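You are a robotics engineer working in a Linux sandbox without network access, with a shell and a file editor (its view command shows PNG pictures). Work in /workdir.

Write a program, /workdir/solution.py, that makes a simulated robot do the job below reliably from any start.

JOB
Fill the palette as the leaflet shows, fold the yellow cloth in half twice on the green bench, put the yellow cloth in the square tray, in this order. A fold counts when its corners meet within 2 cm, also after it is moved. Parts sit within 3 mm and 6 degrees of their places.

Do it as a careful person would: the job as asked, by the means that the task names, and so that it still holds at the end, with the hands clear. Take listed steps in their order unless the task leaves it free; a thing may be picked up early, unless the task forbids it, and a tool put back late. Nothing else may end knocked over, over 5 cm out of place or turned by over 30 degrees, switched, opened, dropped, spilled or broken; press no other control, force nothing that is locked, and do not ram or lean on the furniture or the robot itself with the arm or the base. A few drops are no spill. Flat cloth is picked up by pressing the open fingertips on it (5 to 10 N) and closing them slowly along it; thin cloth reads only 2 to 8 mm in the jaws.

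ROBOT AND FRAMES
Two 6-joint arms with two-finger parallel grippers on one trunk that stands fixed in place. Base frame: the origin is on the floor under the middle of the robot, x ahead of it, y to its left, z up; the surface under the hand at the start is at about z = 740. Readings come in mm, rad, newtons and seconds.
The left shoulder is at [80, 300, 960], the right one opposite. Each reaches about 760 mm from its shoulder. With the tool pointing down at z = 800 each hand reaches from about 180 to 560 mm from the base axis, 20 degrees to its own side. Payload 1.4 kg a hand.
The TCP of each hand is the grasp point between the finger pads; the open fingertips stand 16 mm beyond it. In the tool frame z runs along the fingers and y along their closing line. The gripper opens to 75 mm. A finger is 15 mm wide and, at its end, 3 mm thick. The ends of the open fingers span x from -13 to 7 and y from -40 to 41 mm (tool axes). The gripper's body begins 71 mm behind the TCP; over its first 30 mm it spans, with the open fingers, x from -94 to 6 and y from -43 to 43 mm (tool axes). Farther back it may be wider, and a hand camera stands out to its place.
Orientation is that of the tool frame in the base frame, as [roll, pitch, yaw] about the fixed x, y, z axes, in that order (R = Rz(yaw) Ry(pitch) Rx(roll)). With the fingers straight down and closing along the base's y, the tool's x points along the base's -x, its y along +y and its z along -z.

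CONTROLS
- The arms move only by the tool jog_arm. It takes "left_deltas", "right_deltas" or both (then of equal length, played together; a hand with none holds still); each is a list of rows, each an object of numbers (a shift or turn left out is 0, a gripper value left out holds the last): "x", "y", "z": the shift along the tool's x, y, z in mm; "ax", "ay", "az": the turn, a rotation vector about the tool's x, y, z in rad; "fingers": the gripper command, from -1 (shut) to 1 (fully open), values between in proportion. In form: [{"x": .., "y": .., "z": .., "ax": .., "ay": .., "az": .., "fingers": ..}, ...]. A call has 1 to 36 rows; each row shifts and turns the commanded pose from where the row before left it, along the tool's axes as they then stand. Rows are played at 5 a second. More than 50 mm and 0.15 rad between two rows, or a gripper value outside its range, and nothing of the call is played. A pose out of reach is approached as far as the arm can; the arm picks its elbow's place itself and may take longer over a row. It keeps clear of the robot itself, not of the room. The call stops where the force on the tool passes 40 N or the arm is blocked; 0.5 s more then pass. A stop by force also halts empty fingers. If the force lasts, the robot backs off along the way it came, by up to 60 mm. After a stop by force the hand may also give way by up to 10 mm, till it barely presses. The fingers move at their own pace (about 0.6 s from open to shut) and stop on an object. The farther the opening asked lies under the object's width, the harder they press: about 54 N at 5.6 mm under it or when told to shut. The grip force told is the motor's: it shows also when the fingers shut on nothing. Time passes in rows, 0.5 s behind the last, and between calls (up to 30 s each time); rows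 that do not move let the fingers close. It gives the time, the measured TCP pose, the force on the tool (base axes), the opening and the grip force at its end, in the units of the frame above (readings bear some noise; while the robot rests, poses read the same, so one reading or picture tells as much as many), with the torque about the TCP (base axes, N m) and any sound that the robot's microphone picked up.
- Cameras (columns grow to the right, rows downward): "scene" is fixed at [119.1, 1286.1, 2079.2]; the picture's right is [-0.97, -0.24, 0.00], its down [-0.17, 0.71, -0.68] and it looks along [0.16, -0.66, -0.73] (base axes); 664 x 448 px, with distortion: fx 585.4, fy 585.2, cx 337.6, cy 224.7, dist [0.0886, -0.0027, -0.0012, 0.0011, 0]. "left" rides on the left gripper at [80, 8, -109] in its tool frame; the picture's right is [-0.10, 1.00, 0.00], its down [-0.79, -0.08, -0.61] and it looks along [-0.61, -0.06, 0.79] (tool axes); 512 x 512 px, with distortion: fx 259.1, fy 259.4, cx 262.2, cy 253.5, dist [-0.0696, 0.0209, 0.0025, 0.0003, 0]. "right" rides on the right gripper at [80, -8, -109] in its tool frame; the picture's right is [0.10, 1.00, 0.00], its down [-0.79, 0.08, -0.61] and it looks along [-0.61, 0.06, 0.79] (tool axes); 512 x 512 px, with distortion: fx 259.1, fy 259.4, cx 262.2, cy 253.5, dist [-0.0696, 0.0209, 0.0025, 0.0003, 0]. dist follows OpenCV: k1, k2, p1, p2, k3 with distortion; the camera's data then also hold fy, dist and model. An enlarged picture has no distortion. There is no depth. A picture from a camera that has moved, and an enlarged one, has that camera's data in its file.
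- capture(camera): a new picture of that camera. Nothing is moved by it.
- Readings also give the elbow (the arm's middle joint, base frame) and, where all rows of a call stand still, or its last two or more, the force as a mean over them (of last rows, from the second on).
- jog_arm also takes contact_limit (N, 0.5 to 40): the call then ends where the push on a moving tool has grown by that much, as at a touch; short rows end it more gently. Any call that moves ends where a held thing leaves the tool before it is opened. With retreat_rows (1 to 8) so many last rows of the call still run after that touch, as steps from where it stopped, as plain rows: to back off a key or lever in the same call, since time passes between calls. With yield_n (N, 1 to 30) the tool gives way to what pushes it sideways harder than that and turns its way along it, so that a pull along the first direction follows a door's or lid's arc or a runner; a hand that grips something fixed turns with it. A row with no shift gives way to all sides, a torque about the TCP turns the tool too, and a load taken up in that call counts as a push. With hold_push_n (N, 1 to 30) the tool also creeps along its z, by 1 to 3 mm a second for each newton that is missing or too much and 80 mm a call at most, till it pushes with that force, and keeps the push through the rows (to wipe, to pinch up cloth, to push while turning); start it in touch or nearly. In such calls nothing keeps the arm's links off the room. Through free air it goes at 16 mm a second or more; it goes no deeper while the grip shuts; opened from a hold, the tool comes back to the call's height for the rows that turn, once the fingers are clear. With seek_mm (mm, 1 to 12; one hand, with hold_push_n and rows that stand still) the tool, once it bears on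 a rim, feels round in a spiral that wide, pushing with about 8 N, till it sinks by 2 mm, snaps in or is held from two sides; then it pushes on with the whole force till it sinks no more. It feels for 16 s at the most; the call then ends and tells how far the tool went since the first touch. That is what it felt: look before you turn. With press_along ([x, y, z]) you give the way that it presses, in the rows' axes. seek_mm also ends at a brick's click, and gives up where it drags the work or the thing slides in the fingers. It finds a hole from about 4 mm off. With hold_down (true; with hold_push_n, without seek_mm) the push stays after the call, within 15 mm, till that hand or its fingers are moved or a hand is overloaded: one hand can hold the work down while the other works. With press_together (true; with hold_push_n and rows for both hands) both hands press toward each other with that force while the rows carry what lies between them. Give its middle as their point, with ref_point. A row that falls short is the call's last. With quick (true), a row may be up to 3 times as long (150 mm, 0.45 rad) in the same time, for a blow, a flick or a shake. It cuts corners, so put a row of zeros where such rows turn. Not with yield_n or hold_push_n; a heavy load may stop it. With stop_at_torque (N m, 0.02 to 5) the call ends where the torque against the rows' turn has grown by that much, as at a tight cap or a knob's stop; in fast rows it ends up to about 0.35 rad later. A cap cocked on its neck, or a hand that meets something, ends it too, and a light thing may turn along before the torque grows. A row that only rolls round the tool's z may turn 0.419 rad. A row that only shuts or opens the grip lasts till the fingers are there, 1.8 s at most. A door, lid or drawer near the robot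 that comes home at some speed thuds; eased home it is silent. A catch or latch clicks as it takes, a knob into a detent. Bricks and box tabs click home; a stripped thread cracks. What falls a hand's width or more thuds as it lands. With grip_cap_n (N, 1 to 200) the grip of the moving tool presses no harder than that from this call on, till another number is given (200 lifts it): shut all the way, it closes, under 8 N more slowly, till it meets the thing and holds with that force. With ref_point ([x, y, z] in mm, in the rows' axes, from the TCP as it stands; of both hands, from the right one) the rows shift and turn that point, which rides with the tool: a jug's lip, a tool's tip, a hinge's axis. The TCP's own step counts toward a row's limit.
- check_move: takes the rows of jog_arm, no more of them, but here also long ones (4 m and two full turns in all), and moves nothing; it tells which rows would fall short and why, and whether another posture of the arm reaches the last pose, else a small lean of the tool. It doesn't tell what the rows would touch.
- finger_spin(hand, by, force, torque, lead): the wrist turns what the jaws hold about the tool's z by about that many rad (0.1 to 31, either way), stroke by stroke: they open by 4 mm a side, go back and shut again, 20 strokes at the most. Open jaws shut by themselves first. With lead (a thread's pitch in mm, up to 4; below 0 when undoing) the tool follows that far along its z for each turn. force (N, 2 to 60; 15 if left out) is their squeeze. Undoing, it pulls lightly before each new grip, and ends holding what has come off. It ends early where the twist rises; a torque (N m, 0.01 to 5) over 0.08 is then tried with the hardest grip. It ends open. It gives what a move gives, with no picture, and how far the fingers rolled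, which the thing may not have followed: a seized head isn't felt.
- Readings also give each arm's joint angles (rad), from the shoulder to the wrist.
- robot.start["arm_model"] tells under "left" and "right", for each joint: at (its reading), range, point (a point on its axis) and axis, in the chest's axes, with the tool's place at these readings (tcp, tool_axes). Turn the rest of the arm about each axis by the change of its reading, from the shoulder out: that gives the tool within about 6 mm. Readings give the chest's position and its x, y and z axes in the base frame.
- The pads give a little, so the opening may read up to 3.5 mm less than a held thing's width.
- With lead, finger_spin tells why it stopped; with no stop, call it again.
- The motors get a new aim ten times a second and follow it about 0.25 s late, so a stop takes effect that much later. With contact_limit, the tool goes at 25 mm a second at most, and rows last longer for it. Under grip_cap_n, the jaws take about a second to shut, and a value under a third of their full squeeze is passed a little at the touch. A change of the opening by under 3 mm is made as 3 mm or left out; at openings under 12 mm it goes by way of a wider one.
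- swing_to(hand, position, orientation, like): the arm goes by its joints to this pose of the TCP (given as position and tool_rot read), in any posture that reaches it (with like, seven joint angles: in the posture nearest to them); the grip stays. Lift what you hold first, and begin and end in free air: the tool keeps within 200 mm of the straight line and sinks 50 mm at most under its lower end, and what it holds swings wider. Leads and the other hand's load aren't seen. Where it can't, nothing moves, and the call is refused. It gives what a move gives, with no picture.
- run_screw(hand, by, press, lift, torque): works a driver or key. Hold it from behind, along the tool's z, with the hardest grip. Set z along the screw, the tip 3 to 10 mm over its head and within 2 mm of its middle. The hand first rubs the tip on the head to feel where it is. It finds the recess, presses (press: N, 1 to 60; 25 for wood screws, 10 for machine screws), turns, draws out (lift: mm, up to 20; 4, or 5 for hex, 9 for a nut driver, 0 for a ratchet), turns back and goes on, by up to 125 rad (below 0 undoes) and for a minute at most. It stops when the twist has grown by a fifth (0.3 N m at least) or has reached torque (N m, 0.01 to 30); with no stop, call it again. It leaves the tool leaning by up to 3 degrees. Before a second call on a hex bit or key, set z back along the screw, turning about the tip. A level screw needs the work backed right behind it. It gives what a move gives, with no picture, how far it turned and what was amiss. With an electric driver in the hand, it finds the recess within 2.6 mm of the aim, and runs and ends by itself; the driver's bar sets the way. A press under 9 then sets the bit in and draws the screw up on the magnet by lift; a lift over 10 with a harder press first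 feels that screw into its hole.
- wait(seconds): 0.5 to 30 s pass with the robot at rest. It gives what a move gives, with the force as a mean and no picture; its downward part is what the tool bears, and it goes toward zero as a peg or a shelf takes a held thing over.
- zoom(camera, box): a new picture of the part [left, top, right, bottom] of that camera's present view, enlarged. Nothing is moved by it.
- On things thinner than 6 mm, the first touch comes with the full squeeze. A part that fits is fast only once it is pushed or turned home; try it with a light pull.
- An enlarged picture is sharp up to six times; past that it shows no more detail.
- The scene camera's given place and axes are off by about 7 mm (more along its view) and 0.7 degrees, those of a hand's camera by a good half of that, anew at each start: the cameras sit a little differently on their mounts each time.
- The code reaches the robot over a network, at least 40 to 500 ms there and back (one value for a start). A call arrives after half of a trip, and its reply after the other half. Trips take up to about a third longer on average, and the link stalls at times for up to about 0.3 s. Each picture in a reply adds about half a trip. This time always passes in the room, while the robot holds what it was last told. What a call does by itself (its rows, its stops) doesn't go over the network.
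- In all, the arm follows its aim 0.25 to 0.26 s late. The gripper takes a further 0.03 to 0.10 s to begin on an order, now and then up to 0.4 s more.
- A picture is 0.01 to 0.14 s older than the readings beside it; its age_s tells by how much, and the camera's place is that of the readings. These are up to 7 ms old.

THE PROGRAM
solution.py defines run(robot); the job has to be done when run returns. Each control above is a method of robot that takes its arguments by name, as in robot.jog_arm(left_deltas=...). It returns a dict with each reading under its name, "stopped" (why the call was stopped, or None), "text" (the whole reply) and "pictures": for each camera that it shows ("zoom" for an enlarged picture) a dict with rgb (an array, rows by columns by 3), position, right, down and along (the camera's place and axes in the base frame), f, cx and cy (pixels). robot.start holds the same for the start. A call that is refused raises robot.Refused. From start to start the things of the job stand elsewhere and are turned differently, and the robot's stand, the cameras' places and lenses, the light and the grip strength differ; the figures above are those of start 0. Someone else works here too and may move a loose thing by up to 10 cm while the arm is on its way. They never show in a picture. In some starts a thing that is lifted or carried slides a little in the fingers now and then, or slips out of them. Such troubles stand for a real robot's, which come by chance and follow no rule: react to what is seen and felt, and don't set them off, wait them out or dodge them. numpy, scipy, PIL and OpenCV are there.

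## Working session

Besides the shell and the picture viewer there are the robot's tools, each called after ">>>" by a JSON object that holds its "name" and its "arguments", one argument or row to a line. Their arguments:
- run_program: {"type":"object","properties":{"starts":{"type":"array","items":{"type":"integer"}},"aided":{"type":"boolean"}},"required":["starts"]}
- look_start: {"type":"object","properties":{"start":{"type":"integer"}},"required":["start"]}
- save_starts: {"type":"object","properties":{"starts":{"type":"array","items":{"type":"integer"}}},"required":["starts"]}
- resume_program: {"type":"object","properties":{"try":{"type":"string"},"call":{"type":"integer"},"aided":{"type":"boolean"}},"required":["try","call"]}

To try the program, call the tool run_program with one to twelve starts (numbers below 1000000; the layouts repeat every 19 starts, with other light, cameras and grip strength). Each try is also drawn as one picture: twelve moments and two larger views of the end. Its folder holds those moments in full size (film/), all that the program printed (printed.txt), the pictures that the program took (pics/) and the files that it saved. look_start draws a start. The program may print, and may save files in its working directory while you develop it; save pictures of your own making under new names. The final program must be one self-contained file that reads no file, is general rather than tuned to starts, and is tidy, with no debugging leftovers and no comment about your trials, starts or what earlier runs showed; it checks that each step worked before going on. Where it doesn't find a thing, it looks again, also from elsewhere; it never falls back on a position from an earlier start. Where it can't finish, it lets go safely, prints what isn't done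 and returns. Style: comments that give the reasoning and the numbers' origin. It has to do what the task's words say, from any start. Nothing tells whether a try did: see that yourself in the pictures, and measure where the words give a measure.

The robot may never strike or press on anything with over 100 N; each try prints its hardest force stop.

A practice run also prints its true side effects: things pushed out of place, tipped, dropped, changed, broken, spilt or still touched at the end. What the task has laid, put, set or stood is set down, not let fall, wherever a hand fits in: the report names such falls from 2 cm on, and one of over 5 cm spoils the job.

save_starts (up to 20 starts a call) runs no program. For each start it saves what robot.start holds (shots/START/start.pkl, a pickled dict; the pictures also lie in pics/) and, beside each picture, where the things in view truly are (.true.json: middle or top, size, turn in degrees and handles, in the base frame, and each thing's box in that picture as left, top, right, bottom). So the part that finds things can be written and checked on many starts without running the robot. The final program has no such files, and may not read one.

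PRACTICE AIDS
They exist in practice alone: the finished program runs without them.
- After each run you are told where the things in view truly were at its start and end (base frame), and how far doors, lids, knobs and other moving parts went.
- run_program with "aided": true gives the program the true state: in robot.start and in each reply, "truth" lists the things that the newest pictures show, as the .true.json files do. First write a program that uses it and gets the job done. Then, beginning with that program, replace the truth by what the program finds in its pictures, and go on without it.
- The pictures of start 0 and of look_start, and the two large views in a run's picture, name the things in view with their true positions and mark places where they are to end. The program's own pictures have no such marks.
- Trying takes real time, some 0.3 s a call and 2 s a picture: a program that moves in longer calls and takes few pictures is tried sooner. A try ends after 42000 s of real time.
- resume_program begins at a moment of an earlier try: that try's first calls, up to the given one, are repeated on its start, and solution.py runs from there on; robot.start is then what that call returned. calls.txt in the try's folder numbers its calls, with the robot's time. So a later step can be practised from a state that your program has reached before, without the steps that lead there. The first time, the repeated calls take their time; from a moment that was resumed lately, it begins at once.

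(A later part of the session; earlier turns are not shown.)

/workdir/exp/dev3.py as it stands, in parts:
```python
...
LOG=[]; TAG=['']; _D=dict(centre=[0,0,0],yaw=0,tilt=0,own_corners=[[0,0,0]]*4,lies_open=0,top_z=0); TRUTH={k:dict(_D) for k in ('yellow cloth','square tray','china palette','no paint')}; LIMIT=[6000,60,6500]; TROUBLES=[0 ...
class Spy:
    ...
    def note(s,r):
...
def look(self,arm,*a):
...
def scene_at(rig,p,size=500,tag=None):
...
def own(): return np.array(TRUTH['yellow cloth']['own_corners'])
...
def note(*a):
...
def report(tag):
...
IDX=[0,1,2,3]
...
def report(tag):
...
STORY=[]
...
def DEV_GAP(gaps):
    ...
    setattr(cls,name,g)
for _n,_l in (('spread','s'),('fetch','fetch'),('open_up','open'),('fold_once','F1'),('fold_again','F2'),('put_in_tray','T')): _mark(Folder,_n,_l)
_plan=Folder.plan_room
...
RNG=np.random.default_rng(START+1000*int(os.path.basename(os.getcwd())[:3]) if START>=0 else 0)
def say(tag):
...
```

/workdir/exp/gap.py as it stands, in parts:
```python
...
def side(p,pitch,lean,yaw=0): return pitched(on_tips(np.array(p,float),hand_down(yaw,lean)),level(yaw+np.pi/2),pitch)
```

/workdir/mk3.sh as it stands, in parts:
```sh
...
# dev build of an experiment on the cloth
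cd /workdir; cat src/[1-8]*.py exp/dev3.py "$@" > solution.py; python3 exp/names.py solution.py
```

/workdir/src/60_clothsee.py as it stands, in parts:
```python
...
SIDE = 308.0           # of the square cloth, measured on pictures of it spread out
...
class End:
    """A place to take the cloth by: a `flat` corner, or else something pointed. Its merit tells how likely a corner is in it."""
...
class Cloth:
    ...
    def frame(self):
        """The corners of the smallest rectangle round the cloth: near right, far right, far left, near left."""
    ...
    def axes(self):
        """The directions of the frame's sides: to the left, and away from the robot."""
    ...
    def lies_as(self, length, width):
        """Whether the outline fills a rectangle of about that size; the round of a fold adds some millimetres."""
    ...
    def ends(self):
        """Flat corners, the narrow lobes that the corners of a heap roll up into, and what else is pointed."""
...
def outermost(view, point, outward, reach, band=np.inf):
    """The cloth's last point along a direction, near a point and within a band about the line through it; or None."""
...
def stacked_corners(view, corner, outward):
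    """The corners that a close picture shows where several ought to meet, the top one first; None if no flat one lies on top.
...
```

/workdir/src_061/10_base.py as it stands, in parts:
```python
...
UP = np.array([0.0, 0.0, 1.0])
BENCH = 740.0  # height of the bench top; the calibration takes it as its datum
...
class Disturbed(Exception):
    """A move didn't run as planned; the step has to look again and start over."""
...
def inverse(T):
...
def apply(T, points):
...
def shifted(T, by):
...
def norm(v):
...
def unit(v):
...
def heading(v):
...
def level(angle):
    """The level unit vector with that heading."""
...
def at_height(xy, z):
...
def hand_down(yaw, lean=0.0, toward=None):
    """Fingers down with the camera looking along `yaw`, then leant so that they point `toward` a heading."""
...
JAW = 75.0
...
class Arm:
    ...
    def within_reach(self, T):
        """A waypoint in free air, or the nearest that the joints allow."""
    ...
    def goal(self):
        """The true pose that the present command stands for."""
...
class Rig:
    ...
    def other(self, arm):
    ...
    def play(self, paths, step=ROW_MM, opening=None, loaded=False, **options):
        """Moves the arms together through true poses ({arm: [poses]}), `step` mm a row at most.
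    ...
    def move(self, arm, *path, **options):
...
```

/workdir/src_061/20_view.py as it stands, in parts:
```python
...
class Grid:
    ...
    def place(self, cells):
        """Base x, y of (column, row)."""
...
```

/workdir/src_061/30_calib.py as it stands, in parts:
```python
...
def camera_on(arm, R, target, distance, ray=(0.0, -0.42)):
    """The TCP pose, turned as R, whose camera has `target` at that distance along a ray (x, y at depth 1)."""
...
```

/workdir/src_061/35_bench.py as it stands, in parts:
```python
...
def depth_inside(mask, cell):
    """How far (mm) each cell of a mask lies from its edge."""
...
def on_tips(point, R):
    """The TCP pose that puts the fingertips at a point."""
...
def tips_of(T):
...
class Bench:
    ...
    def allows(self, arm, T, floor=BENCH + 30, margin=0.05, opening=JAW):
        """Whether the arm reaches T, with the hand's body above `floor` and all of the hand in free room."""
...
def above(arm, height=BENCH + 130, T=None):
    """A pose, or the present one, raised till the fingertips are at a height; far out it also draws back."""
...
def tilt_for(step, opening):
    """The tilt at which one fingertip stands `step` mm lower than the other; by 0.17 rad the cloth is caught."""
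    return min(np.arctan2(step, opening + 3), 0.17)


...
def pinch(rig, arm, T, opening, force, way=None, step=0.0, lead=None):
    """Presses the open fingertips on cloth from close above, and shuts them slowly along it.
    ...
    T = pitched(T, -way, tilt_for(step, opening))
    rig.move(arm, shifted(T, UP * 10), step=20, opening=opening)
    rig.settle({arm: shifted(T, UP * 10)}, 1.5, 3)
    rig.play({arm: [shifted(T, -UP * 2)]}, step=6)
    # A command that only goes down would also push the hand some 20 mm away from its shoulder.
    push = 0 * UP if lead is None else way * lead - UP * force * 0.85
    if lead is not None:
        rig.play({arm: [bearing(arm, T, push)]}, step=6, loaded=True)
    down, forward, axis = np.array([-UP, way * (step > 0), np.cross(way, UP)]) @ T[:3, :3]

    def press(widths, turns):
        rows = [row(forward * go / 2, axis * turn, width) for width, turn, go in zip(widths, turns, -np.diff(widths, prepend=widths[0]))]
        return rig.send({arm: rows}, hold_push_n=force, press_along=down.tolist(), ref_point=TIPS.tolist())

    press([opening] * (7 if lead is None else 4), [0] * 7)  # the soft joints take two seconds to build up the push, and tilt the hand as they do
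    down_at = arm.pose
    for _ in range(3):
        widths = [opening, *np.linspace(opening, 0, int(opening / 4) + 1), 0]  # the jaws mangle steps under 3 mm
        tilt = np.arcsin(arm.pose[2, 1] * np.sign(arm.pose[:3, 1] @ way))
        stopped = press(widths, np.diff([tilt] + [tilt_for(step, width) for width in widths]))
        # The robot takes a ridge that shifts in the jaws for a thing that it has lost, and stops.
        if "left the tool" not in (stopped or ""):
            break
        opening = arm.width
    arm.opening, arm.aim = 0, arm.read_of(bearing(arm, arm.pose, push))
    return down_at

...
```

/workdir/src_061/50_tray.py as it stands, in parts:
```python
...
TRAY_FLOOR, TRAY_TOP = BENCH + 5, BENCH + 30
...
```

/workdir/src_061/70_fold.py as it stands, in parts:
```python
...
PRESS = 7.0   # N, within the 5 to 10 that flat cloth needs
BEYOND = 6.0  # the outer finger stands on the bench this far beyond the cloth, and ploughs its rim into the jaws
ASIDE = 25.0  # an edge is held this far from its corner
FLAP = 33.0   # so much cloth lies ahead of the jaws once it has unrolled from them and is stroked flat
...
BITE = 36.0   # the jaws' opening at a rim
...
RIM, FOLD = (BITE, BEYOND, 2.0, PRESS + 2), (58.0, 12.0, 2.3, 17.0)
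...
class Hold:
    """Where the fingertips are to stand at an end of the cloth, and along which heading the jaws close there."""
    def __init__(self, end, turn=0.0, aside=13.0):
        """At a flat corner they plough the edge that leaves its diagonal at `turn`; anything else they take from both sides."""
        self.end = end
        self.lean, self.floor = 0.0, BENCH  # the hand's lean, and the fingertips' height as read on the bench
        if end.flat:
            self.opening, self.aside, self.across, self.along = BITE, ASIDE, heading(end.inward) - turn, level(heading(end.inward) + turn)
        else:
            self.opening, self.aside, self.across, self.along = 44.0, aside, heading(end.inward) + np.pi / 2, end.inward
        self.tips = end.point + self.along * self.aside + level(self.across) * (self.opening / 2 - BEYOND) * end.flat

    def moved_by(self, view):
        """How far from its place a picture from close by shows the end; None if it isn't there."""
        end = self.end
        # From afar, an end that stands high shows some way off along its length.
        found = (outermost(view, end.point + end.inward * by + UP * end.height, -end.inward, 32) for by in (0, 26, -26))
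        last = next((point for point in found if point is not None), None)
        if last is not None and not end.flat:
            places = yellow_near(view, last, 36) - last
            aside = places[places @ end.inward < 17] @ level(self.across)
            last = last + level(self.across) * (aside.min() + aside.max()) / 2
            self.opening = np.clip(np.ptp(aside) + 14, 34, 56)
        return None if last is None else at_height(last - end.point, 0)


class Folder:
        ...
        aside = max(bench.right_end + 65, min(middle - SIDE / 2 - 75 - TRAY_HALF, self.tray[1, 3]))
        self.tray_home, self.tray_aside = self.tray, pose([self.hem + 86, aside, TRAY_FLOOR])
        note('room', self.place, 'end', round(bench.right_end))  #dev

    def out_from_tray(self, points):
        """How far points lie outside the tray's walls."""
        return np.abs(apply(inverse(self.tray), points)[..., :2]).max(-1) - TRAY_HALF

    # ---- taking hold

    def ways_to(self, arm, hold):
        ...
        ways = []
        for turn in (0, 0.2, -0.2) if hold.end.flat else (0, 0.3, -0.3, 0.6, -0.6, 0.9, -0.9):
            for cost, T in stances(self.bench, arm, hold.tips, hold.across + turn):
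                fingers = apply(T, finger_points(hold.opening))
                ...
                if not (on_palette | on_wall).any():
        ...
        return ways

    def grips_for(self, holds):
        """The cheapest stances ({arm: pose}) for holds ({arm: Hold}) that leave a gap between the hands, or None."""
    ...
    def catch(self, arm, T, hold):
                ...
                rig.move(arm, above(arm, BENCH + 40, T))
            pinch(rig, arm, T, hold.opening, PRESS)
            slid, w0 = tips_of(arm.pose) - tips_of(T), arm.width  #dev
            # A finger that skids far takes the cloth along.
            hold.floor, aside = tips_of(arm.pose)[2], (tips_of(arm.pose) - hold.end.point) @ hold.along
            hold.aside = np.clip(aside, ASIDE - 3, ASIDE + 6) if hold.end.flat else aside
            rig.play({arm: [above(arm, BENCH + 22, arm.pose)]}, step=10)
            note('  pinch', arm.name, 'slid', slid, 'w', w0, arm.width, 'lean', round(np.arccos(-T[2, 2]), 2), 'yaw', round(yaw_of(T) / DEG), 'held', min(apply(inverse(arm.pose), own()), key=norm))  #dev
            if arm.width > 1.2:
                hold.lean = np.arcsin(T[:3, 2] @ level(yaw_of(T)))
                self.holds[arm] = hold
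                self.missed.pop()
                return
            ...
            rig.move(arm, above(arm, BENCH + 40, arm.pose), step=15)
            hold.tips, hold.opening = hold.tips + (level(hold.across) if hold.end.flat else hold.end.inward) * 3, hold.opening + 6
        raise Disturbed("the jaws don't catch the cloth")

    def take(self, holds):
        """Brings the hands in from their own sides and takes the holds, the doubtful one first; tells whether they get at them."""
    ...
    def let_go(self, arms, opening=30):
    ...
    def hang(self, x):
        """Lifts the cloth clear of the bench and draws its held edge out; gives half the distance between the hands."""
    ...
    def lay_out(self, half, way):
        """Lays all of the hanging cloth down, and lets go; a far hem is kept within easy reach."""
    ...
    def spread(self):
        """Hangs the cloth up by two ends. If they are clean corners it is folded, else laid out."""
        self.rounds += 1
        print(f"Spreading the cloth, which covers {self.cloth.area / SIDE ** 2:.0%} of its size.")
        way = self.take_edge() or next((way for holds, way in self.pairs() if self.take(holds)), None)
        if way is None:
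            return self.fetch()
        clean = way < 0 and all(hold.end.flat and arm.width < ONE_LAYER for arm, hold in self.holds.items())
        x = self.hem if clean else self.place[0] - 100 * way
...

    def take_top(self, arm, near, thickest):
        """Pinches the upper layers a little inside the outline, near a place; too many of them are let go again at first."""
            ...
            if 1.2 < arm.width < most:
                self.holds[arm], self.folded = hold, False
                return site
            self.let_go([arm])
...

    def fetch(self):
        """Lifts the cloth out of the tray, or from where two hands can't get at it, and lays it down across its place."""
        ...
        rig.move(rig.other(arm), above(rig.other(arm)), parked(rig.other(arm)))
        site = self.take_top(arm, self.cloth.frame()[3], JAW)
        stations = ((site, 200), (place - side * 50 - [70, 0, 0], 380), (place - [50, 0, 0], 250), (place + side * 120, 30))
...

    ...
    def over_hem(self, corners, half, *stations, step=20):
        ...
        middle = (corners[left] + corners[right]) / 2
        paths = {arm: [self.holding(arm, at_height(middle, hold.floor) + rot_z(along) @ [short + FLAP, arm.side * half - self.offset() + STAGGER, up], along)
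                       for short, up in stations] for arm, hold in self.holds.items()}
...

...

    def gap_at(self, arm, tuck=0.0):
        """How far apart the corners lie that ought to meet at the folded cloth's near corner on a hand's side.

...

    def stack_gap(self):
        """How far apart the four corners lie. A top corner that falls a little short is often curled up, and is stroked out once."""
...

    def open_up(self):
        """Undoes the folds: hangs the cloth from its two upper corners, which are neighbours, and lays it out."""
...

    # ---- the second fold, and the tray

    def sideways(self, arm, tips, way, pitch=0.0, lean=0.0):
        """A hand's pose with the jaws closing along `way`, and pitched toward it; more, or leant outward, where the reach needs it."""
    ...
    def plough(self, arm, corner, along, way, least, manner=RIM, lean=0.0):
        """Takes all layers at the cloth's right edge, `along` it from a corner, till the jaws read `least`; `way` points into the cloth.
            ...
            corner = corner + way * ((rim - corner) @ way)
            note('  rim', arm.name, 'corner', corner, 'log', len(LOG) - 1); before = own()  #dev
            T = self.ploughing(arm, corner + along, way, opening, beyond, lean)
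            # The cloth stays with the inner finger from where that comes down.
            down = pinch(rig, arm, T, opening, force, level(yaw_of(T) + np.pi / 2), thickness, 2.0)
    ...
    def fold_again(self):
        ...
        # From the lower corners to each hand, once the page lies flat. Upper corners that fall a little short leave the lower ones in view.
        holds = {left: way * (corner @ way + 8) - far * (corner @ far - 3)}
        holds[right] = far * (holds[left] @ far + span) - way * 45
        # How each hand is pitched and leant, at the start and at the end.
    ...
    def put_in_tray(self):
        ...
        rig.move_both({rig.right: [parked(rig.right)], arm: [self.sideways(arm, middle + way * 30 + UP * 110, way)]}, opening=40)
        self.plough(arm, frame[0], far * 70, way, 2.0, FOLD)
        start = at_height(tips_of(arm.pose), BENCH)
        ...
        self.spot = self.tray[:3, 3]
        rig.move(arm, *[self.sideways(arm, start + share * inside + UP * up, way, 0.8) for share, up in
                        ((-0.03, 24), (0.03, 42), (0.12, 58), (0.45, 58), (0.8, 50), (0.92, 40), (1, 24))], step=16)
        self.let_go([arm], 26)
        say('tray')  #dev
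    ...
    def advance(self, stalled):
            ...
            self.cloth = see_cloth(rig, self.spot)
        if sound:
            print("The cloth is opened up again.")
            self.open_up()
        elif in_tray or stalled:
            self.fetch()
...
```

```bash
cd /workdir; cat src/10_base.py
```

```text
from itertools import product

import cv2
import numpy as np
from scipy import ndimage
from scipy.optimize import least_squares
from scipy.spatial.transform import Rotation

# Lengths are in mm and angles in rad. A pose is a 4 x 4 matrix in the base frame.
DEG = np.pi / 180
UP = np.array([0.0, 0.0, 1.0])
BENCH = 740.0  # height of the bench top; the calibration takes it as its datum


class GiveUp(Exception):
    """A step can't be done."""


class Disturbed(Exception):
    """A move didn't run as planned; the step has to look again and start over."""


# ------------------------------------------------------------------ geometry

def rot_x(a):
    c, s = np.cos(a), np.sin(a)
    return np.array([[1, 0, 0], [0, c, -s], [0, s, c]])


def rot_y(a):
    c, s = np.cos(a), np.sin(a)
    return np.array([[c, 0, s], [0, 1, 0], [-s, 0, c]])


def rot_z(a):
    c, s = np.cos(a), np.sin(a)
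    return np.array([[c, -s, 0], [s, c, 0], [0, 0, 1]])


def rot(vector):
    return cv2.Rodrigues(np.array(vector, float))[0]


def rot_vector(R):
    return Rotation.from_matrix(R).as_rotvec()


def pose(p=(0, 0, 0), R=np.eye(3)):
    T = np.eye(4)
    T[:3, :3], T[:3, 3] = R, p
    return T


def inverse(T):
    return pose(-T[:3, :3].T @ T[:3, 3], T[:3, :3].T)


def apply(T, points):
    return np.asarray(points, float) @ T[:3, :3].T + T[:3, 3]


def shifted(T, by):
    return pose(T[:3, 3] + by, T[:3, :3])


def norm(v):
    return np.linalg.norm(v, axis=-1)


def unit(v):
    v = np.asarray(v, float)
    return v / np.maximum(norm(v), 1e-9)[..., None]


def heading(v):
    return np.arctan2(v[1], v[0])


def level(angle):
    """The level unit vector with that heading."""
    return np.array([np.cos(angle), np.sin(angle), 0.0])


def wrap(angle):
    return (angle + np.pi) % (2 * np.pi) - np.pi


def at_height(xy, z):
    return np.array([xy[0], xy[1], z], float)


def hand_down(yaw, lean=0.0, toward=None):
    """Fingers down with the camera looking along `yaw`, then leant so that they point `toward` a heading."""
    toward = yaw if toward is None else toward
    return rot_z(toward) @ rot_y(-lean) @ rot_z(yaw - toward) @ rot_y(np.pi)


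# ------------------------------------------------------------------ the arms

# Link lengths of robot.start["arm_model"], brought to zero angles. Joints: base yaw, three
# parallel pitches, wrist yaw, roll. The left arm is the mirror image of the right one.
UPPER_ARM, FOREARM, WRIST, SHOULDER_OUT = 264.0, np.array([-60.0, 0, 245.0]), 74.0, 20.0
WRIST_TO_TCP = np.array([44.0, 0, 166.3])
# The joints' ranges. The arm is straight at an elbow angle of 0.24 rad; near that it jitters and may flip.
JOINT_LOW = np.array([-2.5, -1.53, 0.45, -1.53, -1.53, -2.05])
JOINT_HIGH = np.array([2.5, 2.05, 3.05, 1.53, 1.53, 2.05])
ROW_MM, ROW_RAD, CALL_ROWS = 45.0, 0.135, 36  # just inside the limits of jog_arm
ROW_JOINT = 0.16  # what a joint follows in one row without falling behind
STIFFNESS = np.array([80, 80, 80, 10, 10, 10.0])  # N m/rad, from the torque that is read for a joint's lag
JAW = 75.0
# What the calibration expects of an arm (see Arm.set_errors), and the spread about it.
USUAL_ERRORS = np.r_[np.zeros(6), np.array([0.3, 0.1, 0.9]) * DEG, np.zeros(9)]
ERROR_SPREAD = np.r_[np.array([0.7, 0.6, 0.6, 2.0, 2.0, 3.0, 0.3, 0.3, 0.3]) * DEG,
                     np.full(3, 4.0), np.full(3, 0.4 * DEG), np.full(3, 4.0)]


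def hand_points(opening):
    """Outermost points of a hand (tool axes): four of the fingertips, then finger roots, camera and wrist motors."""
    tip, root = opening / 2 + 2.5, max(43, opening / 2 + 30)
    return np.array([[x, side * y, z] for x, y, z in
                     [(6, tip, 16), (-4, tip, 16), (10, root, -68), (-94, root, -68), (98, 22, -95), (98, 22, -130),
                      (-95, 45, -170), (5, 45, -170), (-95, 45, -280), (5, 45, -280)] for side in (-1, 1)], float)


class Arm:
    """Kinematics of one arm, and the map between the poses that are read and the true ones."""

    def __init__(self, name, start):
        self.name = name
        self.side = 1 if name == "left" else -1
        self.base = np.array([60.0, 300.0 * self.side, 960.0])
        self.update(start)
        self.aim = self.read                # the commanded pose, in the terms of the readings
        self.opening = self.width           # the commanded opening
        self.given_mount = inverse(self.read) @ camera_pose(start["pictures"][name])
        self.white_balance = np.ones(3, np.float32)
        self.set_errors(USUAL_ERRORS)
        self.lens = View(start["pictures"][name], self)

    def update(self, reply):
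        turn = Rotation.from_euler("xyz", reply[self.name + "_tool_rot"]).as_matrix()
        self.read = pose(reply[self.name + "_position"], turn)
        self.width = reply[self.name + "_gripper_width"]
        self.force = np.array(reply[self.name + "_ft_force"])

    def set_errors(self, errors):
        """Six joint zero errors, three sags, the camera's shift and turn, and the TCP's error amid its work space."""
        self.errors = errors
        middle = self.joints(pose(self.base + [330, 0, -160], hand_down(0)))
        self.offset = errors[15:18] + (self.forward(middle) - self.forward(middle + self.bend(middle)))[:3, 3]
        self.mount = pose(self.given_mount[:3, 3] + errors[9:12], rot(errors[12:15]) @ self.given_mount[:3, :3])

    def bend(self, q):
        """How far the links stand from their motors: a zero error, and a sag that grows with the lever."""
        upper, fore, hand = np.sin(q[1]), np.sin(q[1] + q[2] - 0.24), np.sin(q[1] + q[2] + q[3])
        levers = [0, upper + 0.6 * fore + 0.2 * hand - 0.8, fore + 0.3 * hand - 0.9, hand, 0, 0]
        return self.errors[:6] + np.r_[0, self.errors[6:9], 0, 0] * levers

    def forward(self, q):
        pitch = np.cumsum(q[1:4])
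        wrist = (rot_y(pitch[0]) @ UP * UPPER_ARM + rot_y(pitch[1]) @ FOREARM
                 + rot_y(pitch[2]) @ UP * WRIST + [SHOULDER_OUT, 0, 0])
        R = rot_z(q[0]) @ rot_y(pitch[2]) @ rot_x(q[4]) @ rot_z(q[5])
        return pose(self.base + rot_z(q[0]) @ wrist + R @ WRIST_TO_TCP, R)

    def joints(self, T):
        """The elbow-up joint angles of a pose; too far away, they are those of the straight arm."""
        wrist = T[:3, 3] - T[:3, :3] @ WRIST_TO_TCP - self.base
        yaw = heading(wrist)
        M = rot_z(-yaw) @ T[:3, :3]
        pitch = np.arctan2(M[0, 2], M[2, 2]) % (2 * np.pi)
        out = norm(wrist[:2]) - SHOULDER_OUT - WRIST * np.sin(pitch)
        up = wrist[2] - WRIST * np.cos(pitch)
        fore = norm(FOREARM)
        bow = np.arccos(np.clip((out ** 2 + up ** 2 - UPPER_ARM ** 2 - fore ** 2) / (2 * UPPER_ARM * fore), -1, 1))
        shoulder = np.arctan2(out, up) - np.arctan2(fore * np.sin(bow), UPPER_ARM + fore * np.cos(bow))
        elbow = bow + np.arctan2(-FOREARM[0], FOREARM[2])
        return np.array([yaw, shoulder, elbow, pitch - shoulder - elbow,
                         -np.arcsin(np.clip(M[1, 2], -1, 1)), np.arctan2(M[1, 0], M[1, 1])])

    def true_of(self, read):
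        q = self.joints(read)
        return shifted(self.forward(q + self.bend(q)), self.offset)

    def motors_for(self, T):
        q = self.joints(shifted(T, -self.offset))
        return q - self.bend(q - self.bend(q))

    def read_of(self, T):
        return self.forward(self.motors_for(T))

    def slack(self, T):
        """How far (rad) the nearest joint is from its end at a true pose; below 0 it is out of reach."""
        q = self.joints(shifted(T, -self.offset))
        both = np.array([q, q - self.bend(q)])  # the links have their stops, the motors their ranges
        # Near the straight arm, the elbow turns about three times as fast as the other joints.
        return min((both - JOINT_LOW).min(), (JOINT_HIGH - both).min(), (q[2] - JOINT_LOW[2]) / 3)

    def within_reach(self, T):
        """A waypoint in free air, or the nearest that the joints allow."""
        if self.slack(T) > 0.02:
            return T
        q = self.joints(shifted(T, -self.offset))
        q = np.clip(q, JOINT_LOW + 0.1 + np.maximum(self.bend(q), 0), JOINT_HIGH - 0.1 + np.minimum(self.bend(q), 0))
        return shifted(self.forward(q), self.offset)

    @property
    def pose(self):
        return self.true_of(self.read)

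    @property
    def goal(self):
        """The true pose that the present command stands for."""
        return self.true_of(self.aim)

    def between(self, start, q_end, share):
        """A straight line for the TCP, with the turn of a move by joints, which never winds the wrist up."""
        q_start = self.joints(start)
        by_joints = self.forward(q_start + share * (q_end - q_start))
        straight = pose((1 - share) * start[:3, 3] + share * self.forward(q_end)[:3, 3], by_joints[:3, :3])
        for part in np.linspace(1, 0, 11):
            T = shifted(by_joints, part * (straight[:3, 3] - by_joints[:3, 3]))
            q = self.joints(T)
            if np.all(q > JOINT_LOW) and np.all(q < JOINT_HIGH):
                break
        return T


class Rig:
    """The robot: moves in true poses, and pictures with true camera poses."""

    def __init__(self, robot):
        self.robot = robot
        self.left, self.right = Arm("left", robot.start), Arm("right", robot.start)
        self.arms = (self.left, self.right)
        self.moved = False

    def other(self, arm):
        return self.right if arm is self.left else self.left

    def take(self, reply):
        for arm in self.arms:
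            arm.update(reply)
        return reply

    def wait(self, seconds=0.5):
        self.take(self.robot.wait(seconds=seconds))

    def rest(self):
        """Waits till the hands stand still. Once they were seen to swing, one calm reading may be chance."""
        needed = int(self.moved)
        for _ in range(12):
            if needed == 0:
                break
            before = [arm.read for arm in self.arms]
            self.wait()
            gone = max(norm(arm.read[:3, 3] - T[:3, 3]) for arm, T in zip(self.arms, before))
            needed = needed - 1 if gone < 0.5 else 1 + (gone > 1.5)
        self.moved = False

    def send(self, rows, **options):
        """Plays rows ({arm: list}); gives why they were stopped, or None."""
        self.moved = True
        for first in range(0, len(next(iter(rows.values()))), CALL_ROWS):
            deltas = {arm.name + "_deltas": part[first:first + CALL_ROWS] for arm, part in rows.items()}
            try:
                reply = self.take(self.robot.jog_arm(**deltas, **options))
            except self.robot.Refused as refusal:
                note('TROUBLE refused', refusal)  #dev
                return str(refusal)
            if reply["stopped"] or "out of reach" in reply["text"]:
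                return reply["stopped"] or "the hand fell short"
        return None

    def play(self, paths, step=ROW_MM, opening=None, loaded=False, **options):
        """Moves the arms together through true poses ({arm: [poses]}), `step` mm a row at most.

        `opening` holds for the whole move, or is a list with one for each pose. `loaded` tells
        that the hands are meant to end held back by something.
        """
        aims, openings = {arm: [arm.aim] for arm in paths}, []
        for index, ends in enumerate(zip(*paths.values())):
            if any(arm.slack(T) < 0 for arm, T in zip(paths, ends)):
                raise Disturbed("a pose is out of reach")
            goals = [arm.motors_for(T) for arm, T in zip(paths, ends)]
            count = 1
            while True:
                legs = [[aims[arm][-1]] + [arm.between(aims[arm][-1], q, (i + 1) / count) for i in range(count)]
                        for arm, q in zip(paths, goals)]
                steps = [inverse(a) @ b for leg in legs for a, b in zip(leg, leg[1:])]
                turns = [np.abs(np.diff([arm.joints(T) for T in leg], axis=0)).max() for arm, leg in zip(paths, legs)]
                excess = max(max(norm(d[:3, 3]) / step, norm(rot_vector(d[:3, :3])) / ROW_RAD) for d in steps)
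                excess = max(excess, min(max(turns) / ROW_JOINT, 30 / count)) / (3 if options.get("quick") else 1)
                if excess <= 1:
                    break
                count = int(np.ceil(count * excess))
            for arm, leg in zip(paths, legs):
                aims[arm] += leg[1:]
            openings += [opening[index] if np.ndim(opening) else opening] * count
        rows = {arm: [] for arm in aims}
        for arm, chain in aims.items():
            for a, b, width in zip(chain, chain[1:], openings):
                arm.opening, d = arm.opening if width is None else width, inverse(a) @ b
                rows[arm].append(row(d[:3, 3], rot_vector(d[:3, :3]), arm.opening))
        stopped = self.send(rows, **options)
        for arm, chain in aims.items():
            # The robot doesn't tell its command, and shifts it at stops and after pressing. In free
            # air the tool rests within 5 mm of it, so the readings draw the belief back.
            miss = inverse(chain[-1]) @ arm.read
            share = 1.0 if stopped else 0.0 if loaded else 1.0 if norm(miss[:3, 3]) > 7 else 0.4
            arm.aim = chain[-1] @ pose(share * miss[:3, 3], rot(share * rot_vector(miss[:3, :3])))
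        return stopped

    def move_both(self, paths, **options):
        stopped = self.play(paths, **options)
        if stopped:
            raise Disturbed(stopped)

    def move(self, arm, *path, **options):
        self.move_both({arm: list(path)}, **options)

    def settle(self, goals, within=1.5, tries=4):
        """Takes out what the joints' friction leaves between the hands and their poses ({arm: pose})."""
        for _ in range(tries):
            off = {arm: [T] for arm, T in goals.items() if norm(T[:3, 3] - arm.pose[:3, 3]) > within}
            if not off:
                return
            for arm in off:
                arm.aim = arm.read
            self.move_both(off)

    def fingers(self, arms, opening, rows=1, **options):
        """Brings the jaws to an opening, evenly over so many rows."""
        steps = {arm: [{"fingers": finger_command(w)} for w in np.linspace(arm.opening, opening, rows + 1)[1:]] for arm in arms}
        for arm in arms:
            arm.opening = opening
        return self.send(steps, **options)

    def look(self, arm, point=None, span=None):
        """A picture of a hand's camera; with a point, enlarged so that it is `span` mm wide there."""
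        self.rest()  # a picture is older than the pose that comes with it
        if point is None:
            picture = self.robot.capture(camera=arm.name)["pictures"][arm.name]
        else:
            local = apply(inverse(arm.pose @ arm.mount), point)
            half = np.clip(span / 2 * arm.lens.focal[0] / norm(local), 43, 255)
            middle = np.clip(arm.lens.pixels(local), half, 512 - half)
            box = [int(v) for v in (*(middle - half), *(middle + half))]
            picture = self.robot.zoom(camera=arm.name, box=box)["pictures"]["zoom"]
        arm.read = camera_pose(picture) @ inverse(arm.given_mount)
        return View(picture, arm)


def finger_command(opening):
    return float(np.clip(2 * opening / JAW - 1, -1, 1))


def row(shift, turn, opening):
    return dict(zip(("x", "y", "z", "ax", "ay", "az", "fingers"), map(float, [*shift, *turn, finger_command(opening)])))


def camera_pose(picture):
    axes = np.column_stack([picture["right"], picture["down"], picture["along"]])
    return pose(picture["position"], Rotation.from_matrix(axes).as_matrix())
```

```bash
cd /workdir; grep -n "def finger_points" -A8 src/*.py; grep -n "def hand_is_clear" -A12 src/*.py; grep -n "def camera_on" -A10 src/*.py; grep -h "  pinch" runs/060_start*/notes.txt | python3 -c "
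import sys,re,numpy as np
w=[float(re.search(r' w \S+ (\S+)',l)[1]) for l in sys.stdin]; print(len(w)); h,e=np.histogram(w,np.r_[-1,np.arange(0.2,4.3,0.2),20]); print([(round(a,1),int(b)) for a,b in zip(e,h)])"; cat src/90_run.py; cat exp/fake.py | head -60
```

```text
src/45_fill.py:11:def finger_points(opening):
src/45_fill.py-12-    """Points on the last 26 mm of both fingers, in tool axes (see FINGER)."""
src/45_fill.py-13-    return np.array([[x, side * (opening / 2 + y), 16 - back] for side in (-1, 1) for back in (0, 8, 16, 26)
src/45_fill.py-14-                     for x in np.linspace(-4 - 0.8 * back, 6, 4) for y in (0, 2.5 + 0.15 * back)])
src/45_fill.py-15-
src/45_fill.py-16-
src/45_fill.py-17-def nearest_twin(T, to):
src/45_fill.py-18-    """Of the poses in which a pan looks the same, or its bare shell does, the nearest to another."""
src/45_fill.py-19-    twins = [T @ pose(MIDDLE, turn) @ pose(-MIDDLE) for turn in (np.eye(3), rot_z(np.pi), rot_x(np.pi), rot_y(np.pi))]
src/30_calib.py:106:def hand_is_clear(arm, T, floor, margin=0.08, opening=JAW):
src/30_calib.py-107-    """Whether the arm reaches T with all of the hand above `floor` and clear of the robot's chest plate."""
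src/30_calib.py-108-    hand = hand_points(opening)
src/30_calib.py-109-    x, _, z = apply(T, hand).T
src/30_calib.py-110-    # The plate reaches to x = 130. Below z = 850 the robot keeps its hands, as it reads them, beyond x = 159.
src/30_calib.py-111-    if z.min() < floor or np.any((z < 1100) & (x < 140)) or arm.slack(T) < margin:
src/30_calib.py-112-        return False
src/30_calib.py-113-    return not np.any((z < 862) & (apply(arm.read_of(T), hand)[:, 0] < 162))
src/30_calib.py-114-
src/30_calib.py-115-
src/30_calib.py-116-def camera_on(arm, R, target, distance, ray=(0.0, -0.42)):
src/30_calib.py-117-    """The TCP pose, turned as R, whose camera has `target` at that distance along a ray (x, y at depth 1)."""
src/30_calib.py-118-    return pose(target - R @ apply(arm.mount, unit([*ray, 1]) * distance), R)
src/30_calib.py:116:def camera_on(arm, R, target, distance, ray=(0.0, -0.42)):
src/30_calib.py-117-    """The TCP pose, turned as R, whose camera has `target` at that distance along a ray (x, y at depth 1)."""
src/30_calib.py-118-    return pose(target - R @ apply(arm.mount, unit([*ray, 1]) * distance), R)
src/30_calib.py-119-
src/30_calib.py-120-
src/30_calib.py-121-def calibration_poses(arm, palette, count):
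src/30_calib.py-122-    """Poses that see all the palette and, together, tell most about the arm's errors."""
src/30_calib.py-123-    rng = np.random.default_rng(0)
src/30_calib.py-124-    errors, candidates = arm.errors, []
src/30_calib.py-125-    toward_palette = heading(palette[:3, 3] - arm.base)
src/30_calib.py-126-    for _ in range(25000):  # the right hand gets only one in a thousand of these views of a palette far to the left
197
[(np.float64(-1.0), 10), (np.float64(0.2), 1), (np.float64(0.4), 0), (np.float64(0.6), 0), (np.float64(0.8), 1), (np.float64(1.0), 2), (np.float64(1.2), 2), (np.float64(1.4), 1), (np.float64(1.6), 4), (np.float64(1.8), 18), (np.float64(2.0), 20), (np.float64(2.2), 64), (np.float64(2.4), 31), (np.float64(2.6), 12), (np.float64(2.8), 9), (np.float64(3.0), 1), (np.float64(3.2), 7), (np.float64(3.4), 4), (np.float64(3.6), 0), (np.float64(3.8), 0), (np.float64(4.0), 0), (np.float64(4.2), 10)]


# ------------------------------------------------------------------ the job

FILL, FOLD_TWICE, INTO_TRAY, TIDY_UP = "fill the palette", "fold the cloth twice", "put the cloth in the tray", "put tray and palette back"


def free_hands(rig):
    for arm in rig.arms:
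        rig.fingers([arm], max(arm.opening, 30))
        step_aside(rig, arm, 50)


def insist(rig, step, *arguments):
    """Takes a step that looks for itself, up to three times."""
    for _ in range(2):
        try:
            return step(*arguments)
        except Disturbed as error:
            print(f"Looking again: {error}.")
            trouble(error)  #dev
            free_hands(rig)
    return step(*arguments)


def do_job(rig, to_do):
    """Takes the steps in their order, and strikes each off the list once it is seen to be done."""
    filler = Filler(rig, insist(rig, calibrate, rig))
    filler.fill()
    to_do.remove(FILL)

    # Where the palette's end lies in the cloth's place, it is pushed aside for the while.
    home = filler.palette[1, 3]
    end = apply(filler.palette, PALETTE_CORNERS)[:, 1].min()
    insist(rig, filler.slide_palette, home + max(0, RIGHTMOST + SIDE / 2 + ROOM + 4 - end))
    folder = Folder(rig, filler.palette)
    try:
        insist(rig, folder.plan_room)
        folder.fold_into_tray()
        to_do.remove(INTO_TRAY)
        if folder.gap < 20:
            to_do.remove(FOLD_TWICE)
    finally:
        TAG[0] = 'home'  #dev
        if folder.tray_home is not None:
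            insist(rig, folder.move_tray, folder.tray_home, 20, 0.2)
        insist(rig, filler.slide_palette, home)
        to_do.remove(TIDY_UP)

    # The cloth may have brushed a pan out of its well.
    insist(rig, filler.check_palette)
    if len(filler.seated) < len(STEPS):
        to_do.append(FILL)
        filler.fill()
        to_do.remove(FILL)


def run(robot):
    rig, to_do = Rig(robot), [FILL, FOLD_TWICE, INTO_TRAY, TIDY_UP]
    try:
        do_job(rig, to_do)
    except (GiveUp, Disturbed, robot.Refused) as error:
        trouble(error)  #dev
        print(f"Stopped: {error}.")
    print(f"Not done: {', '.join(to_do)}." if to_do else "The job is done.")
    free_hands(rig)
"kinematic stand-in for the robot, with a drawn flat cloth; catches crashes and reach problems offline"
import sys,os,pickle,numpy as np,cv2
from scipy.spatial.transform import Rotation
class Refused(Exception): pass
class Fake:
    Refused=Refused
    def __init__(s,n,G):
        s.G=G; s.start=pickle.load(open(f'/workdir/shots/{n}/start.pkl','rb')); s.t=0; s.T={}; s.w={}; s.mount={}; s.poly=None; s.shut=2.0; s.rig=None
        for a in ('left','right'):
            s.T[a]=G['pose'](s.start[a+'_position'],Rotation.from_euler('xyz',s.start[a+'_tool_rot']).as_matrix()); s.w[a]=75.
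            s.mount[a]=G['inverse'](s.T[a])@G['camera_pose'](s.start['pictures'][a])
    def reply(s):
        r=dict(time=s.t,stopped=None,text='',pictures={})
        for a in s.T:
            r[a+'_position']=s.T[a][:3,3].round(1).tolist(); r[a+'_tool_rot']=Rotation.from_matrix(s.T[a][:3,:3]).as_euler('xyz').tolist(); r[a+'_gripper_width']=s.w[a]; r[a+'_ft_force']=[0,0,0]
        return r
    def wait(s,seconds): s.t+=seconds; return s.reply()
    def jog_arm(s,left_deltas=None,right_deltas=None,**k):
        G=s.G
        if left_deltas and right_deltas: assert len(left_deltas)==len(right_deltas)
        for i in range(len(left_deltas or right_deltas)):
            if i and getattr(s,'watch',None): s.watch()
            for a,r in [(a,rows[i]) for a,rows in (('left',left_deltas),('right',right_deltas)) if rows]:
                p=[r.get(c,0) for c in 'xyz']; v=[r.get('a'+c,0) for c in 'xyz']; q=3 if k.get('quick') else 1; assert np.linalg.norm(p)<=50*q and np.linalg.norm(v)<=.15*q
                s.T[a]=s.T[a]@G['pose'](p,G['rot'](v))
                if 'fingers' in r: s.w[a]=max(s.shut,(r['fingers']+1)/2*75)
        s.t+=0.2*len(left_deltas or right_deltas)+.9; return s.reply()
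    def capture(s,camera):
        G=s.G; p=dict(s.start['pictures'][camera]); 
        if camera!='scene':
            C=s.T[camera]@s.mount[camera]; p.update(position=C[:3,3],right=C[:3,0],down=C[:3,1],along=C[:3,2])
            arm=getattr(s.rig,camera); img=np.zeros((512,512,3),'u1'); img[:]=np.array([130,150,125])/arm.white_balance
            if s.poly is not None:
                P=np.vstack([np.linspace(a,b,30) for a,b in zip(s.poly,np.roll(s.poly,-1,0))]); loc=G['apply'](G['inverse'](arm.true_of(s.T[camera])@arm.mount),P)
                cv2.fillPoly(img,[arm.lens.pixels(loc).clip(-3000,3000).round().astype('i4')],[int(x) for x in (np.array([220,180,40])/arm.white_balance).clip(0,255)])
            p['rgb']=img
        s.t+=.3; return dict(pictures={camera:p},stopped=None,text='')
    def zoom(s,camera,box):
        p=s.capture(camera)['pictures'][camera]; return dict(pictures={'zoom':p},stopped=None,text='')
```

```bash
cd /workdir; python3 - <<'EOF'
import re
p='src/35_bench.py'; s=open(p).read()
s=s.replace('''    return min(np.arctan2(step, opening + 3), 0.17)''','''    return np.clip(np.arctan2(step, opening + 3), -0.06, 0.17)''')
s=s.replace('''np.array([-UP, way * (step > 0), np.cross(way, UP)])''','''np.array([-UP, way * (step != 0), np.cross(way, UP)])''')
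open(p,'w').write(s)

p='src/70_fold.py'; s=open(p).read()
def rep(a,b):
    global s
    assert s.count(a)==1,(s.count(a),a); s=s.replace(a,b)
rep('''        self.lean, self.floor = 0.0, BENCH  # the hand's lean, and the fingertips' height as read on the bench
        if end.flat:
            self.opening, self.aside, self.across, self.along = BITE, ASIDE, heading(end.inward) - turn, level(heading(end.inward) + turn)
        else:
            self.opening, self.aside, self.across, self.along = 44.0, aside, heading(end.inward) + np.pi / 2, end.inward
        self.tips = end.point + self.along * self.aside + level(self.across) * (self.opening / 2 - BEYOND) * end.flat
''','''        self.lean, self.floor = 0.0, BENCH  # the hand's lean, and the fingertips' height as read on the bench
        self.inset = np.zeros(3)            # from the outline's end to the corner that is meant
        self.steps, self.lead = (0, 0, 0), None  # for each pinch that is tried
        self.leeway = 0.2 if end.flat else 0.9   # by how much the jaws may be turned
        if end.flat:
            self.opening, self.aside, self.across, self.along = BITE, ASIDE, heading(end.inward) - turn, level(heading(end.inward) + turn)
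        else:
            self.opening, self.aside, self.across, self.along = 44.0, aside, heading(end.inward) + np.pi / 2, end.inward
        self.tips = end.point + self.along * self.aside + level(self.across) * (self.opening / 2 - BEYOND) * end.flat

    def on_top(self, corner, spare):
        """Makes it a hold on the top layer alone, with `spare` room at the rim for jaws that close askew.

        The outer finger first passes too high for any rim, and then lower each time: what it meets first lies on top.
        """
        self.inset, self.steps, self.lead = at_height(corner - self.end.point, 0), (-1.5, -0.5, 0.5, 1.5, 3.0), 2.0
        self.tips = self.tips + self.inset + self.along * spare + UP * self.end.height
        self.opening, self.leeway = self.opening + 2 * spare, self.leeway + spare / 10
        return self
''')
rep('''        found = (outermost(view, end.point + end.inward * by + UP * end.height, -end.inward, 32) for by in (0, 26, -26))
''','''        # And the other hand's pinch may have dragged it by 40 mm.
        found = (outermost(view, end.point + end.inward * by + UP * end.height, -end.inward, reach) for by, reach in ((0, 32), (26, 32), (-26, 32), (0, 60)))
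''')
rep('''        for turn in (0, 0.2, -0.2) if hold.end.flat else (0, 0.3, -0.3, 0.6, -0.6, 0.9, -0.9):
''','''        for turn in np.linspace(-hold.leeway, hold.leeway, 2 * round(hold.leeway / 0.3) + 1):
''')
rep('''        for _ in range(3):
            rig.move(arm, above(arm, BENCH + 40, T), opening=hold.opening)
''','''        for step in hold.steps:
            rig.move(arm, above(arm, BENCH + 40, T), opening=hold.opening)
''')
rep('''            pinch(rig, arm, T, hold.opening, PRESS)
''','''            before = own()  #dev
            pinch(rig, arm, T, hold.opening, PRESS, T[:3, 1] * [1, 1, 0] * np.sign(T[:3, 1] @ level(hold.across)), step, hold.lead)
''')
rep('''(tips_of(arm.pose) - hold.end.point) @ hold.along
''','''(tips_of(arm.pose) - hold.end.point - hold.inset) @ hold.along
''')
rep('''            if arm.width > 1.2:
                hold.lean =''','''            if step: DEV_TOP(arm, step, hold, before)  #dev
            if arm.width > 0.7:
                hold.lean =''')
rep('''(level(hold.across) if hold.end.flat else hold.end.inward) * 3, hold.opening + 6''','''(level(hold.across) if hold.end.flat else hold.end.inward) * 2, hold.opening + 4''')
rep('''                self.holds[arm] = hold
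                self.missed.pop()''','''                self.holds[arm], self.folded = hold, False
                self.missed.pop()''')
rep('''        if way is None:
            return self.fetch()
        clean =''','''        return self.fetch() if way is None else self.hang_and_lay(way)

    def hang_and_lay(self, way):
        """Hangs up the cloth that the hands hold. From clean near corners it is folded, else it is laid out along `way`."""
        clean =''')
rep('''        """Hangs the cloth up by two ends. If they are clean corners it is folded, else laid out."""
''','''        """Takes the cloth by the two ends that promise most."""
''')
a=s.index('    def take_top(self'); b=s.index('    def fetch(self')
s=s[:a]+'''    def take_any(self, arm, near):
        """Pinches what lies a little inside the outline, near a place."""
        rig, cloth = self.rig, self.cloth
        depth = depth_inside(cloth.mask, cloth.grid.cell)[cloth.mask]
        for inside, opening in ((40, 46), (27, 40), (48, 50)):
            site = min(cloth.points[depth > min(inside, depth.max() - 5)], key=lambda point: norm(point - near))
            site = at_height(site, self.floor_at(site))
            grips = self.grips_for({arm: Hold(End(site, level(-arm.side * 0.9), 0), aside=0)})
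            if grips is None:
                continue
            rig.move(arm, above(arm, BENCH + 80), above(arm, BENCH + 80, grips[arm]), opening=opening)
            pinch(rig, arm, grips[arm], opening, PRESS + 2)
            rig.play({arm: [above(arm, BENCH + 35, arm.pose)]}, step=12)
            if arm.width > 1.2:
                self.folded = False
                return site
            self.let_go([arm])
        raise Disturbed("the jaws don't catch the cloth")

'''+s[b:]
rep('self.take_top(arm, self.cloth.frame()[3], JAW)','self.take_any(arm, self.cloth.frame()[3])')
rep('''    # ---- taking hold
''','''    def floor_at(self, point):
        return TRAY_FLOOR if self.out_from_tray(point) < 0 else BENCH

    # ---- taking hold
''')
rep('''[short + FLAP, arm.side''','''[short + FLAP + hold.opening - BITE, arm.side''')
a=s.index('    def gap_at(self'); b=s.index('    def stack_gap(self')
s=s[:a]+'''    def corner_on(self, arm):
        """The folded cloth's near corner on a hand's side, and the direction in which it points."""
        way, far = self.cloth.axes()
        return self.cloth.frame()[3 if arm is self.rig.left else 0], unit(way * arm.side - far)

    def see_corners(self, arm, lean):
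        """The corners that lie together there, the top one first, as a close look shows them; or None."""
        corner, outward = self.corner_on(arm)
        poses = (above(arm, BENCH + 55, camera_on(arm, hand_down(heading(-outward) + turn, lean), corner, 190, (0, -0.35)))
                 for turn in (0, 0.3, -0.3, 0.6, -0.6, 0.9, -0.9))
        T = next((T for T in poses if self.bench.allows(arm, T, BENCH + 45, 0.04)), None)
        if T is None:
            return None
        self.rig.move(arm, T, opening=JAW)
        return stacked_corners(self.rig.look(arm, corner, 170), corner, outward)

    def make_way(self, arm):
        self.rig.move(arm, above(arm, BENCH + 130, shifted(arm.goal, [0, arm.side * max(0, 330 - arm.side * arm.goal[1, 3]), 0])))

    def gap_at(self, arm, tuck=0.0):
        """How far apart the corners lie that ought to meet at the folded cloth's near corner on a hand's side.

        One picture is taken from outside and one from above. A kink or a stain may pass for a rim in one, so the better counts.
        Where a corner that falls short may be tucked under, its tip lies `tuck` times as far back as it shows.
        """
        gaps, far = [], self.cloth.axes()[1]
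        self.make_way(self.rig.other(arm))
        for lean in (0.28, 0.0):
            points = self.see_corners(arm, lean)
            if points is not None:
                self.top_corner, ray = at_height(points[0], BENCH), unit(points[0] - (arm.pose @ arm.mount)[:3, 3])
                across = points - np.outer(points @ ray, ray)  # a picture doesn't tell how far away they are
                gaps.append(max(norm(across[:, None] - across).max(), tuck * np.ptp(points @ far)))
        note('  GAP', arm.name, np.round(gaps), 'log', len(LOG) - 1); DEV_GAP(gaps)  #dev
        return min(gaps, default=np.inf)

'''+s[b:]
a=s.index('    def open_up(self'); b=s.index('    # ---- the second fold')
s=s[:a]+'''    def top_hold(self, arm, turn, height, spare=0.0):
        """A hold on the top corner of those that a hand's camera looks at; they lie `height` above the floor."""
        corner, outward = self.corner_on(arm)
        points = self.see_corners(arm, 0.0)
        top, last = (corner, corner) if points is None else points[:2]
        note('  top', top, 'last', last, points is None, 'log', len(LOG) - 1)  #dev
        top = top if norm(top - last) < 45 else last  # farther in, it is only the end of a wrinkle
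        return Hold(End(at_height(last, BENCH), -outward, 1, True, self.floor_at(corner) - BENCH + height), turn).on_top(top, spare)

    def fold_anew(self):
        """Takes the two upper corners of the doubled cloth as they were held for the fold."""
        holds = {}
        for arm in self.rig.arms:
            self.make_way(self.rig.other(arm))
            holds[arm] = self.top_hold(arm, -arm.side * np.pi / 4, 1.5)
        return self.hang_and_lay(-1) if self.take(holds) else self.fetch()

    def open_up(self):
        """Undoes both folds: takes the two upper corners, which are neighbours, by the edge between them, and lays the cloth out."""
        rig, (way, far) = self.rig, self.cloth.axes()
        left, right = rig.arms
        self.make_way(right)
        hold = self.top_hold(left, np.pi / 4, 4, 4)
        self.make_way(left)
        if not self.take({right: hold}):
            return self.fetch()
        # Turned back along the diagonal, the top corner lays bare the next one. The hand leans away, to make room.
        site = tips_of(right.pose) - UP * 22
        rig.move(right, *[right.within_reach(on_tips(site + share * (far * 65 - way * 115) + UP * up, hand_down(yaw, lean)))
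                          for share, up, yaw, lean in ((0.4, 60, 0.6, 0.45), (1, 60, 1.1, 0.85))], step=18)
        say('bared'); scene_at(rig, site + [60, -60, 0], 400)  #dev
        if not self.take({left: self.top_hold(left, np.pi / 4, 3, 4)}):
            raise Disturbed("the hand can't get at the cloth")
        self.lay_out(self.hang(self.place[0] - 100), 1)

'''+s[b:]
rep('''        if sound:
            print("The cloth is opened up again.")
            self.open_up()
''','''        if sound and not in_tray and cloth.lies_as(SIDE, SIDE / 2):
            print("The fold is made anew.")
            self.fold_anew()
        elif sound and cloth.area < 0.33 * SIDE ** 2:
            print("The cloth is opened up again.")
            self.open_up()
''')
rep('''way * (corner @ way + 8)''','''way * (corner @ way + 16)''')
rep('''span) - way * 45''','''span) - way * 37''')
rep('''        self.plough(arm, frame[0], far * 70, way, 2.0, FOLD)''','''        along, pitch = VARIANT()  #dev
        self.plough(arm, frame[0], far * along, way, 2.0, FOLD)''')
rep('''        rig.move(arm, *[self.sideways(arm, start + share * inside + UP * up, way, 0.8) for share, up in
                        ((-0.03, 24), (0.03, 42), (0.12, 58), (0.45, 58), (0.8, 50), (0.92, 40), (1, 24))], step=16)
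''','''        for share, up in ((-0.03, 26), (0.03, 42), (0.12, 58), (0.3, 58), (0.45, 58), (0.62, 54), (0.8, 50), (0.92, 40), (1, 26)):
            rig.move(arm, self.sideways(arm, start + share * inside + UP * up, way, pitch), step=16)
            report('   drag %.2f' % share)  #dev
''')
open(p,'w').write(s)

p='exp/dev3.py'; s=open(p).read()
s=s.replace("('open_up','open'),","('open_up','open'),('fold_anew','anew'),")
s+='''
def VARIANT():
    v=[(70,.8),(52,1.0)][RNG.integers(2)]; STORY.append('v%d'%v[0]); return v
def DEV_TOP(arm,step,hold,before):
    P=apply(inverse(arm.pose),own()[IDX]); d=own()[IDX]-before[IDX]
    note('  TOP',arm.name,'step',step,'w',arm.width,'inset',hold.inset[:2],'moved',np.round(d).astype(int).tolist(),'in tool',np.round(P).astype(int).tolist())
    STORY.append('%s%.1f:%.1f'%(arm.name[0],step,arm.width))
'''
open(p,'w').write(s)
EOF
sed -n '/def advance/,/def fold_into_tray/p' src/70_fold.py
```

```text
    def advance(self, stalled):
        """Looks at the cloth and does what comes next; tells whether it lies folded in the tray."""
        rig = self.rig
        TAG[0] = 'look'  #dev
        cloth = self.cloth = see_cloth(rig, self.spot)
        DEV_SEEN(self)  #dev
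        self.holds, self.spot = {}, cloth.middle
        in_tray, sound = self.out_from_tray(cloth.middle) < 0, self.folded and not stalled
        # The job allows 20 mm, and the pictures show some less than there is. Every try leaves kinks,
        # so the next is less and less likely to be better.
        first, second = 18 + self.tries[0], min(16.5 + self.tries[1], 19.0)
        if sound and in_tray:
            TAG[0] = 'intray'  #dev
            if self.out_from_tray(cloth.frame()).max() < 12 and self.meets("In the tray", self.gap_at(rig.left), second + 1):
                return True
        elif sound and cloth.lies_as(SIDE / 2, SIDE / 2):
            TAG[0] = 'stack'  #dev
            if self.meets("Second fold", self.stack_gap(), second):
                return self.put_in_tray()
        elif sound and cloth.lies_as(SIDE, SIDE / 2):
            TAG[0] = 'check1'  #dev
            if all(self.meets(f"First fold, {arm.name}", self.gap_at(arm, 1.25), first) for arm in rig.arms):
                return self.fold_again()
        TAG[0] = 'open' if self.folded else 'round%d' % self.rounds  #dev
        # Both hands have to reach a folded cloth in the tray, so the tray goes only just out of the way.
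        aside = pose([self.tray_aside[0, 3], self.place[1] - SIDE / 2 - 40 - TRAY_HALF, TRAY_FLOOR]) if sound and in_tray else self.tray_aside
        if self.move_tray(aside, 22, 0.14):
            self.spot = self.tray[:3, 3] if in_tray else self.spot
            self.cloth = see_cloth(rig, self.spot)
        if sound and not in_tray and cloth.lies_as(SIDE, SIDE / 2):
            print("The fold is made anew.")
            self.fold_anew()
        elif sound and cloth.area < 0.33 * SIDE ** 2:
            print("The cloth is opened up again.")
            self.open_up()
        elif in_tray or stalled:
            self.fetch()
        else:
            self.spread()

    def fold_into_tray(self):
```

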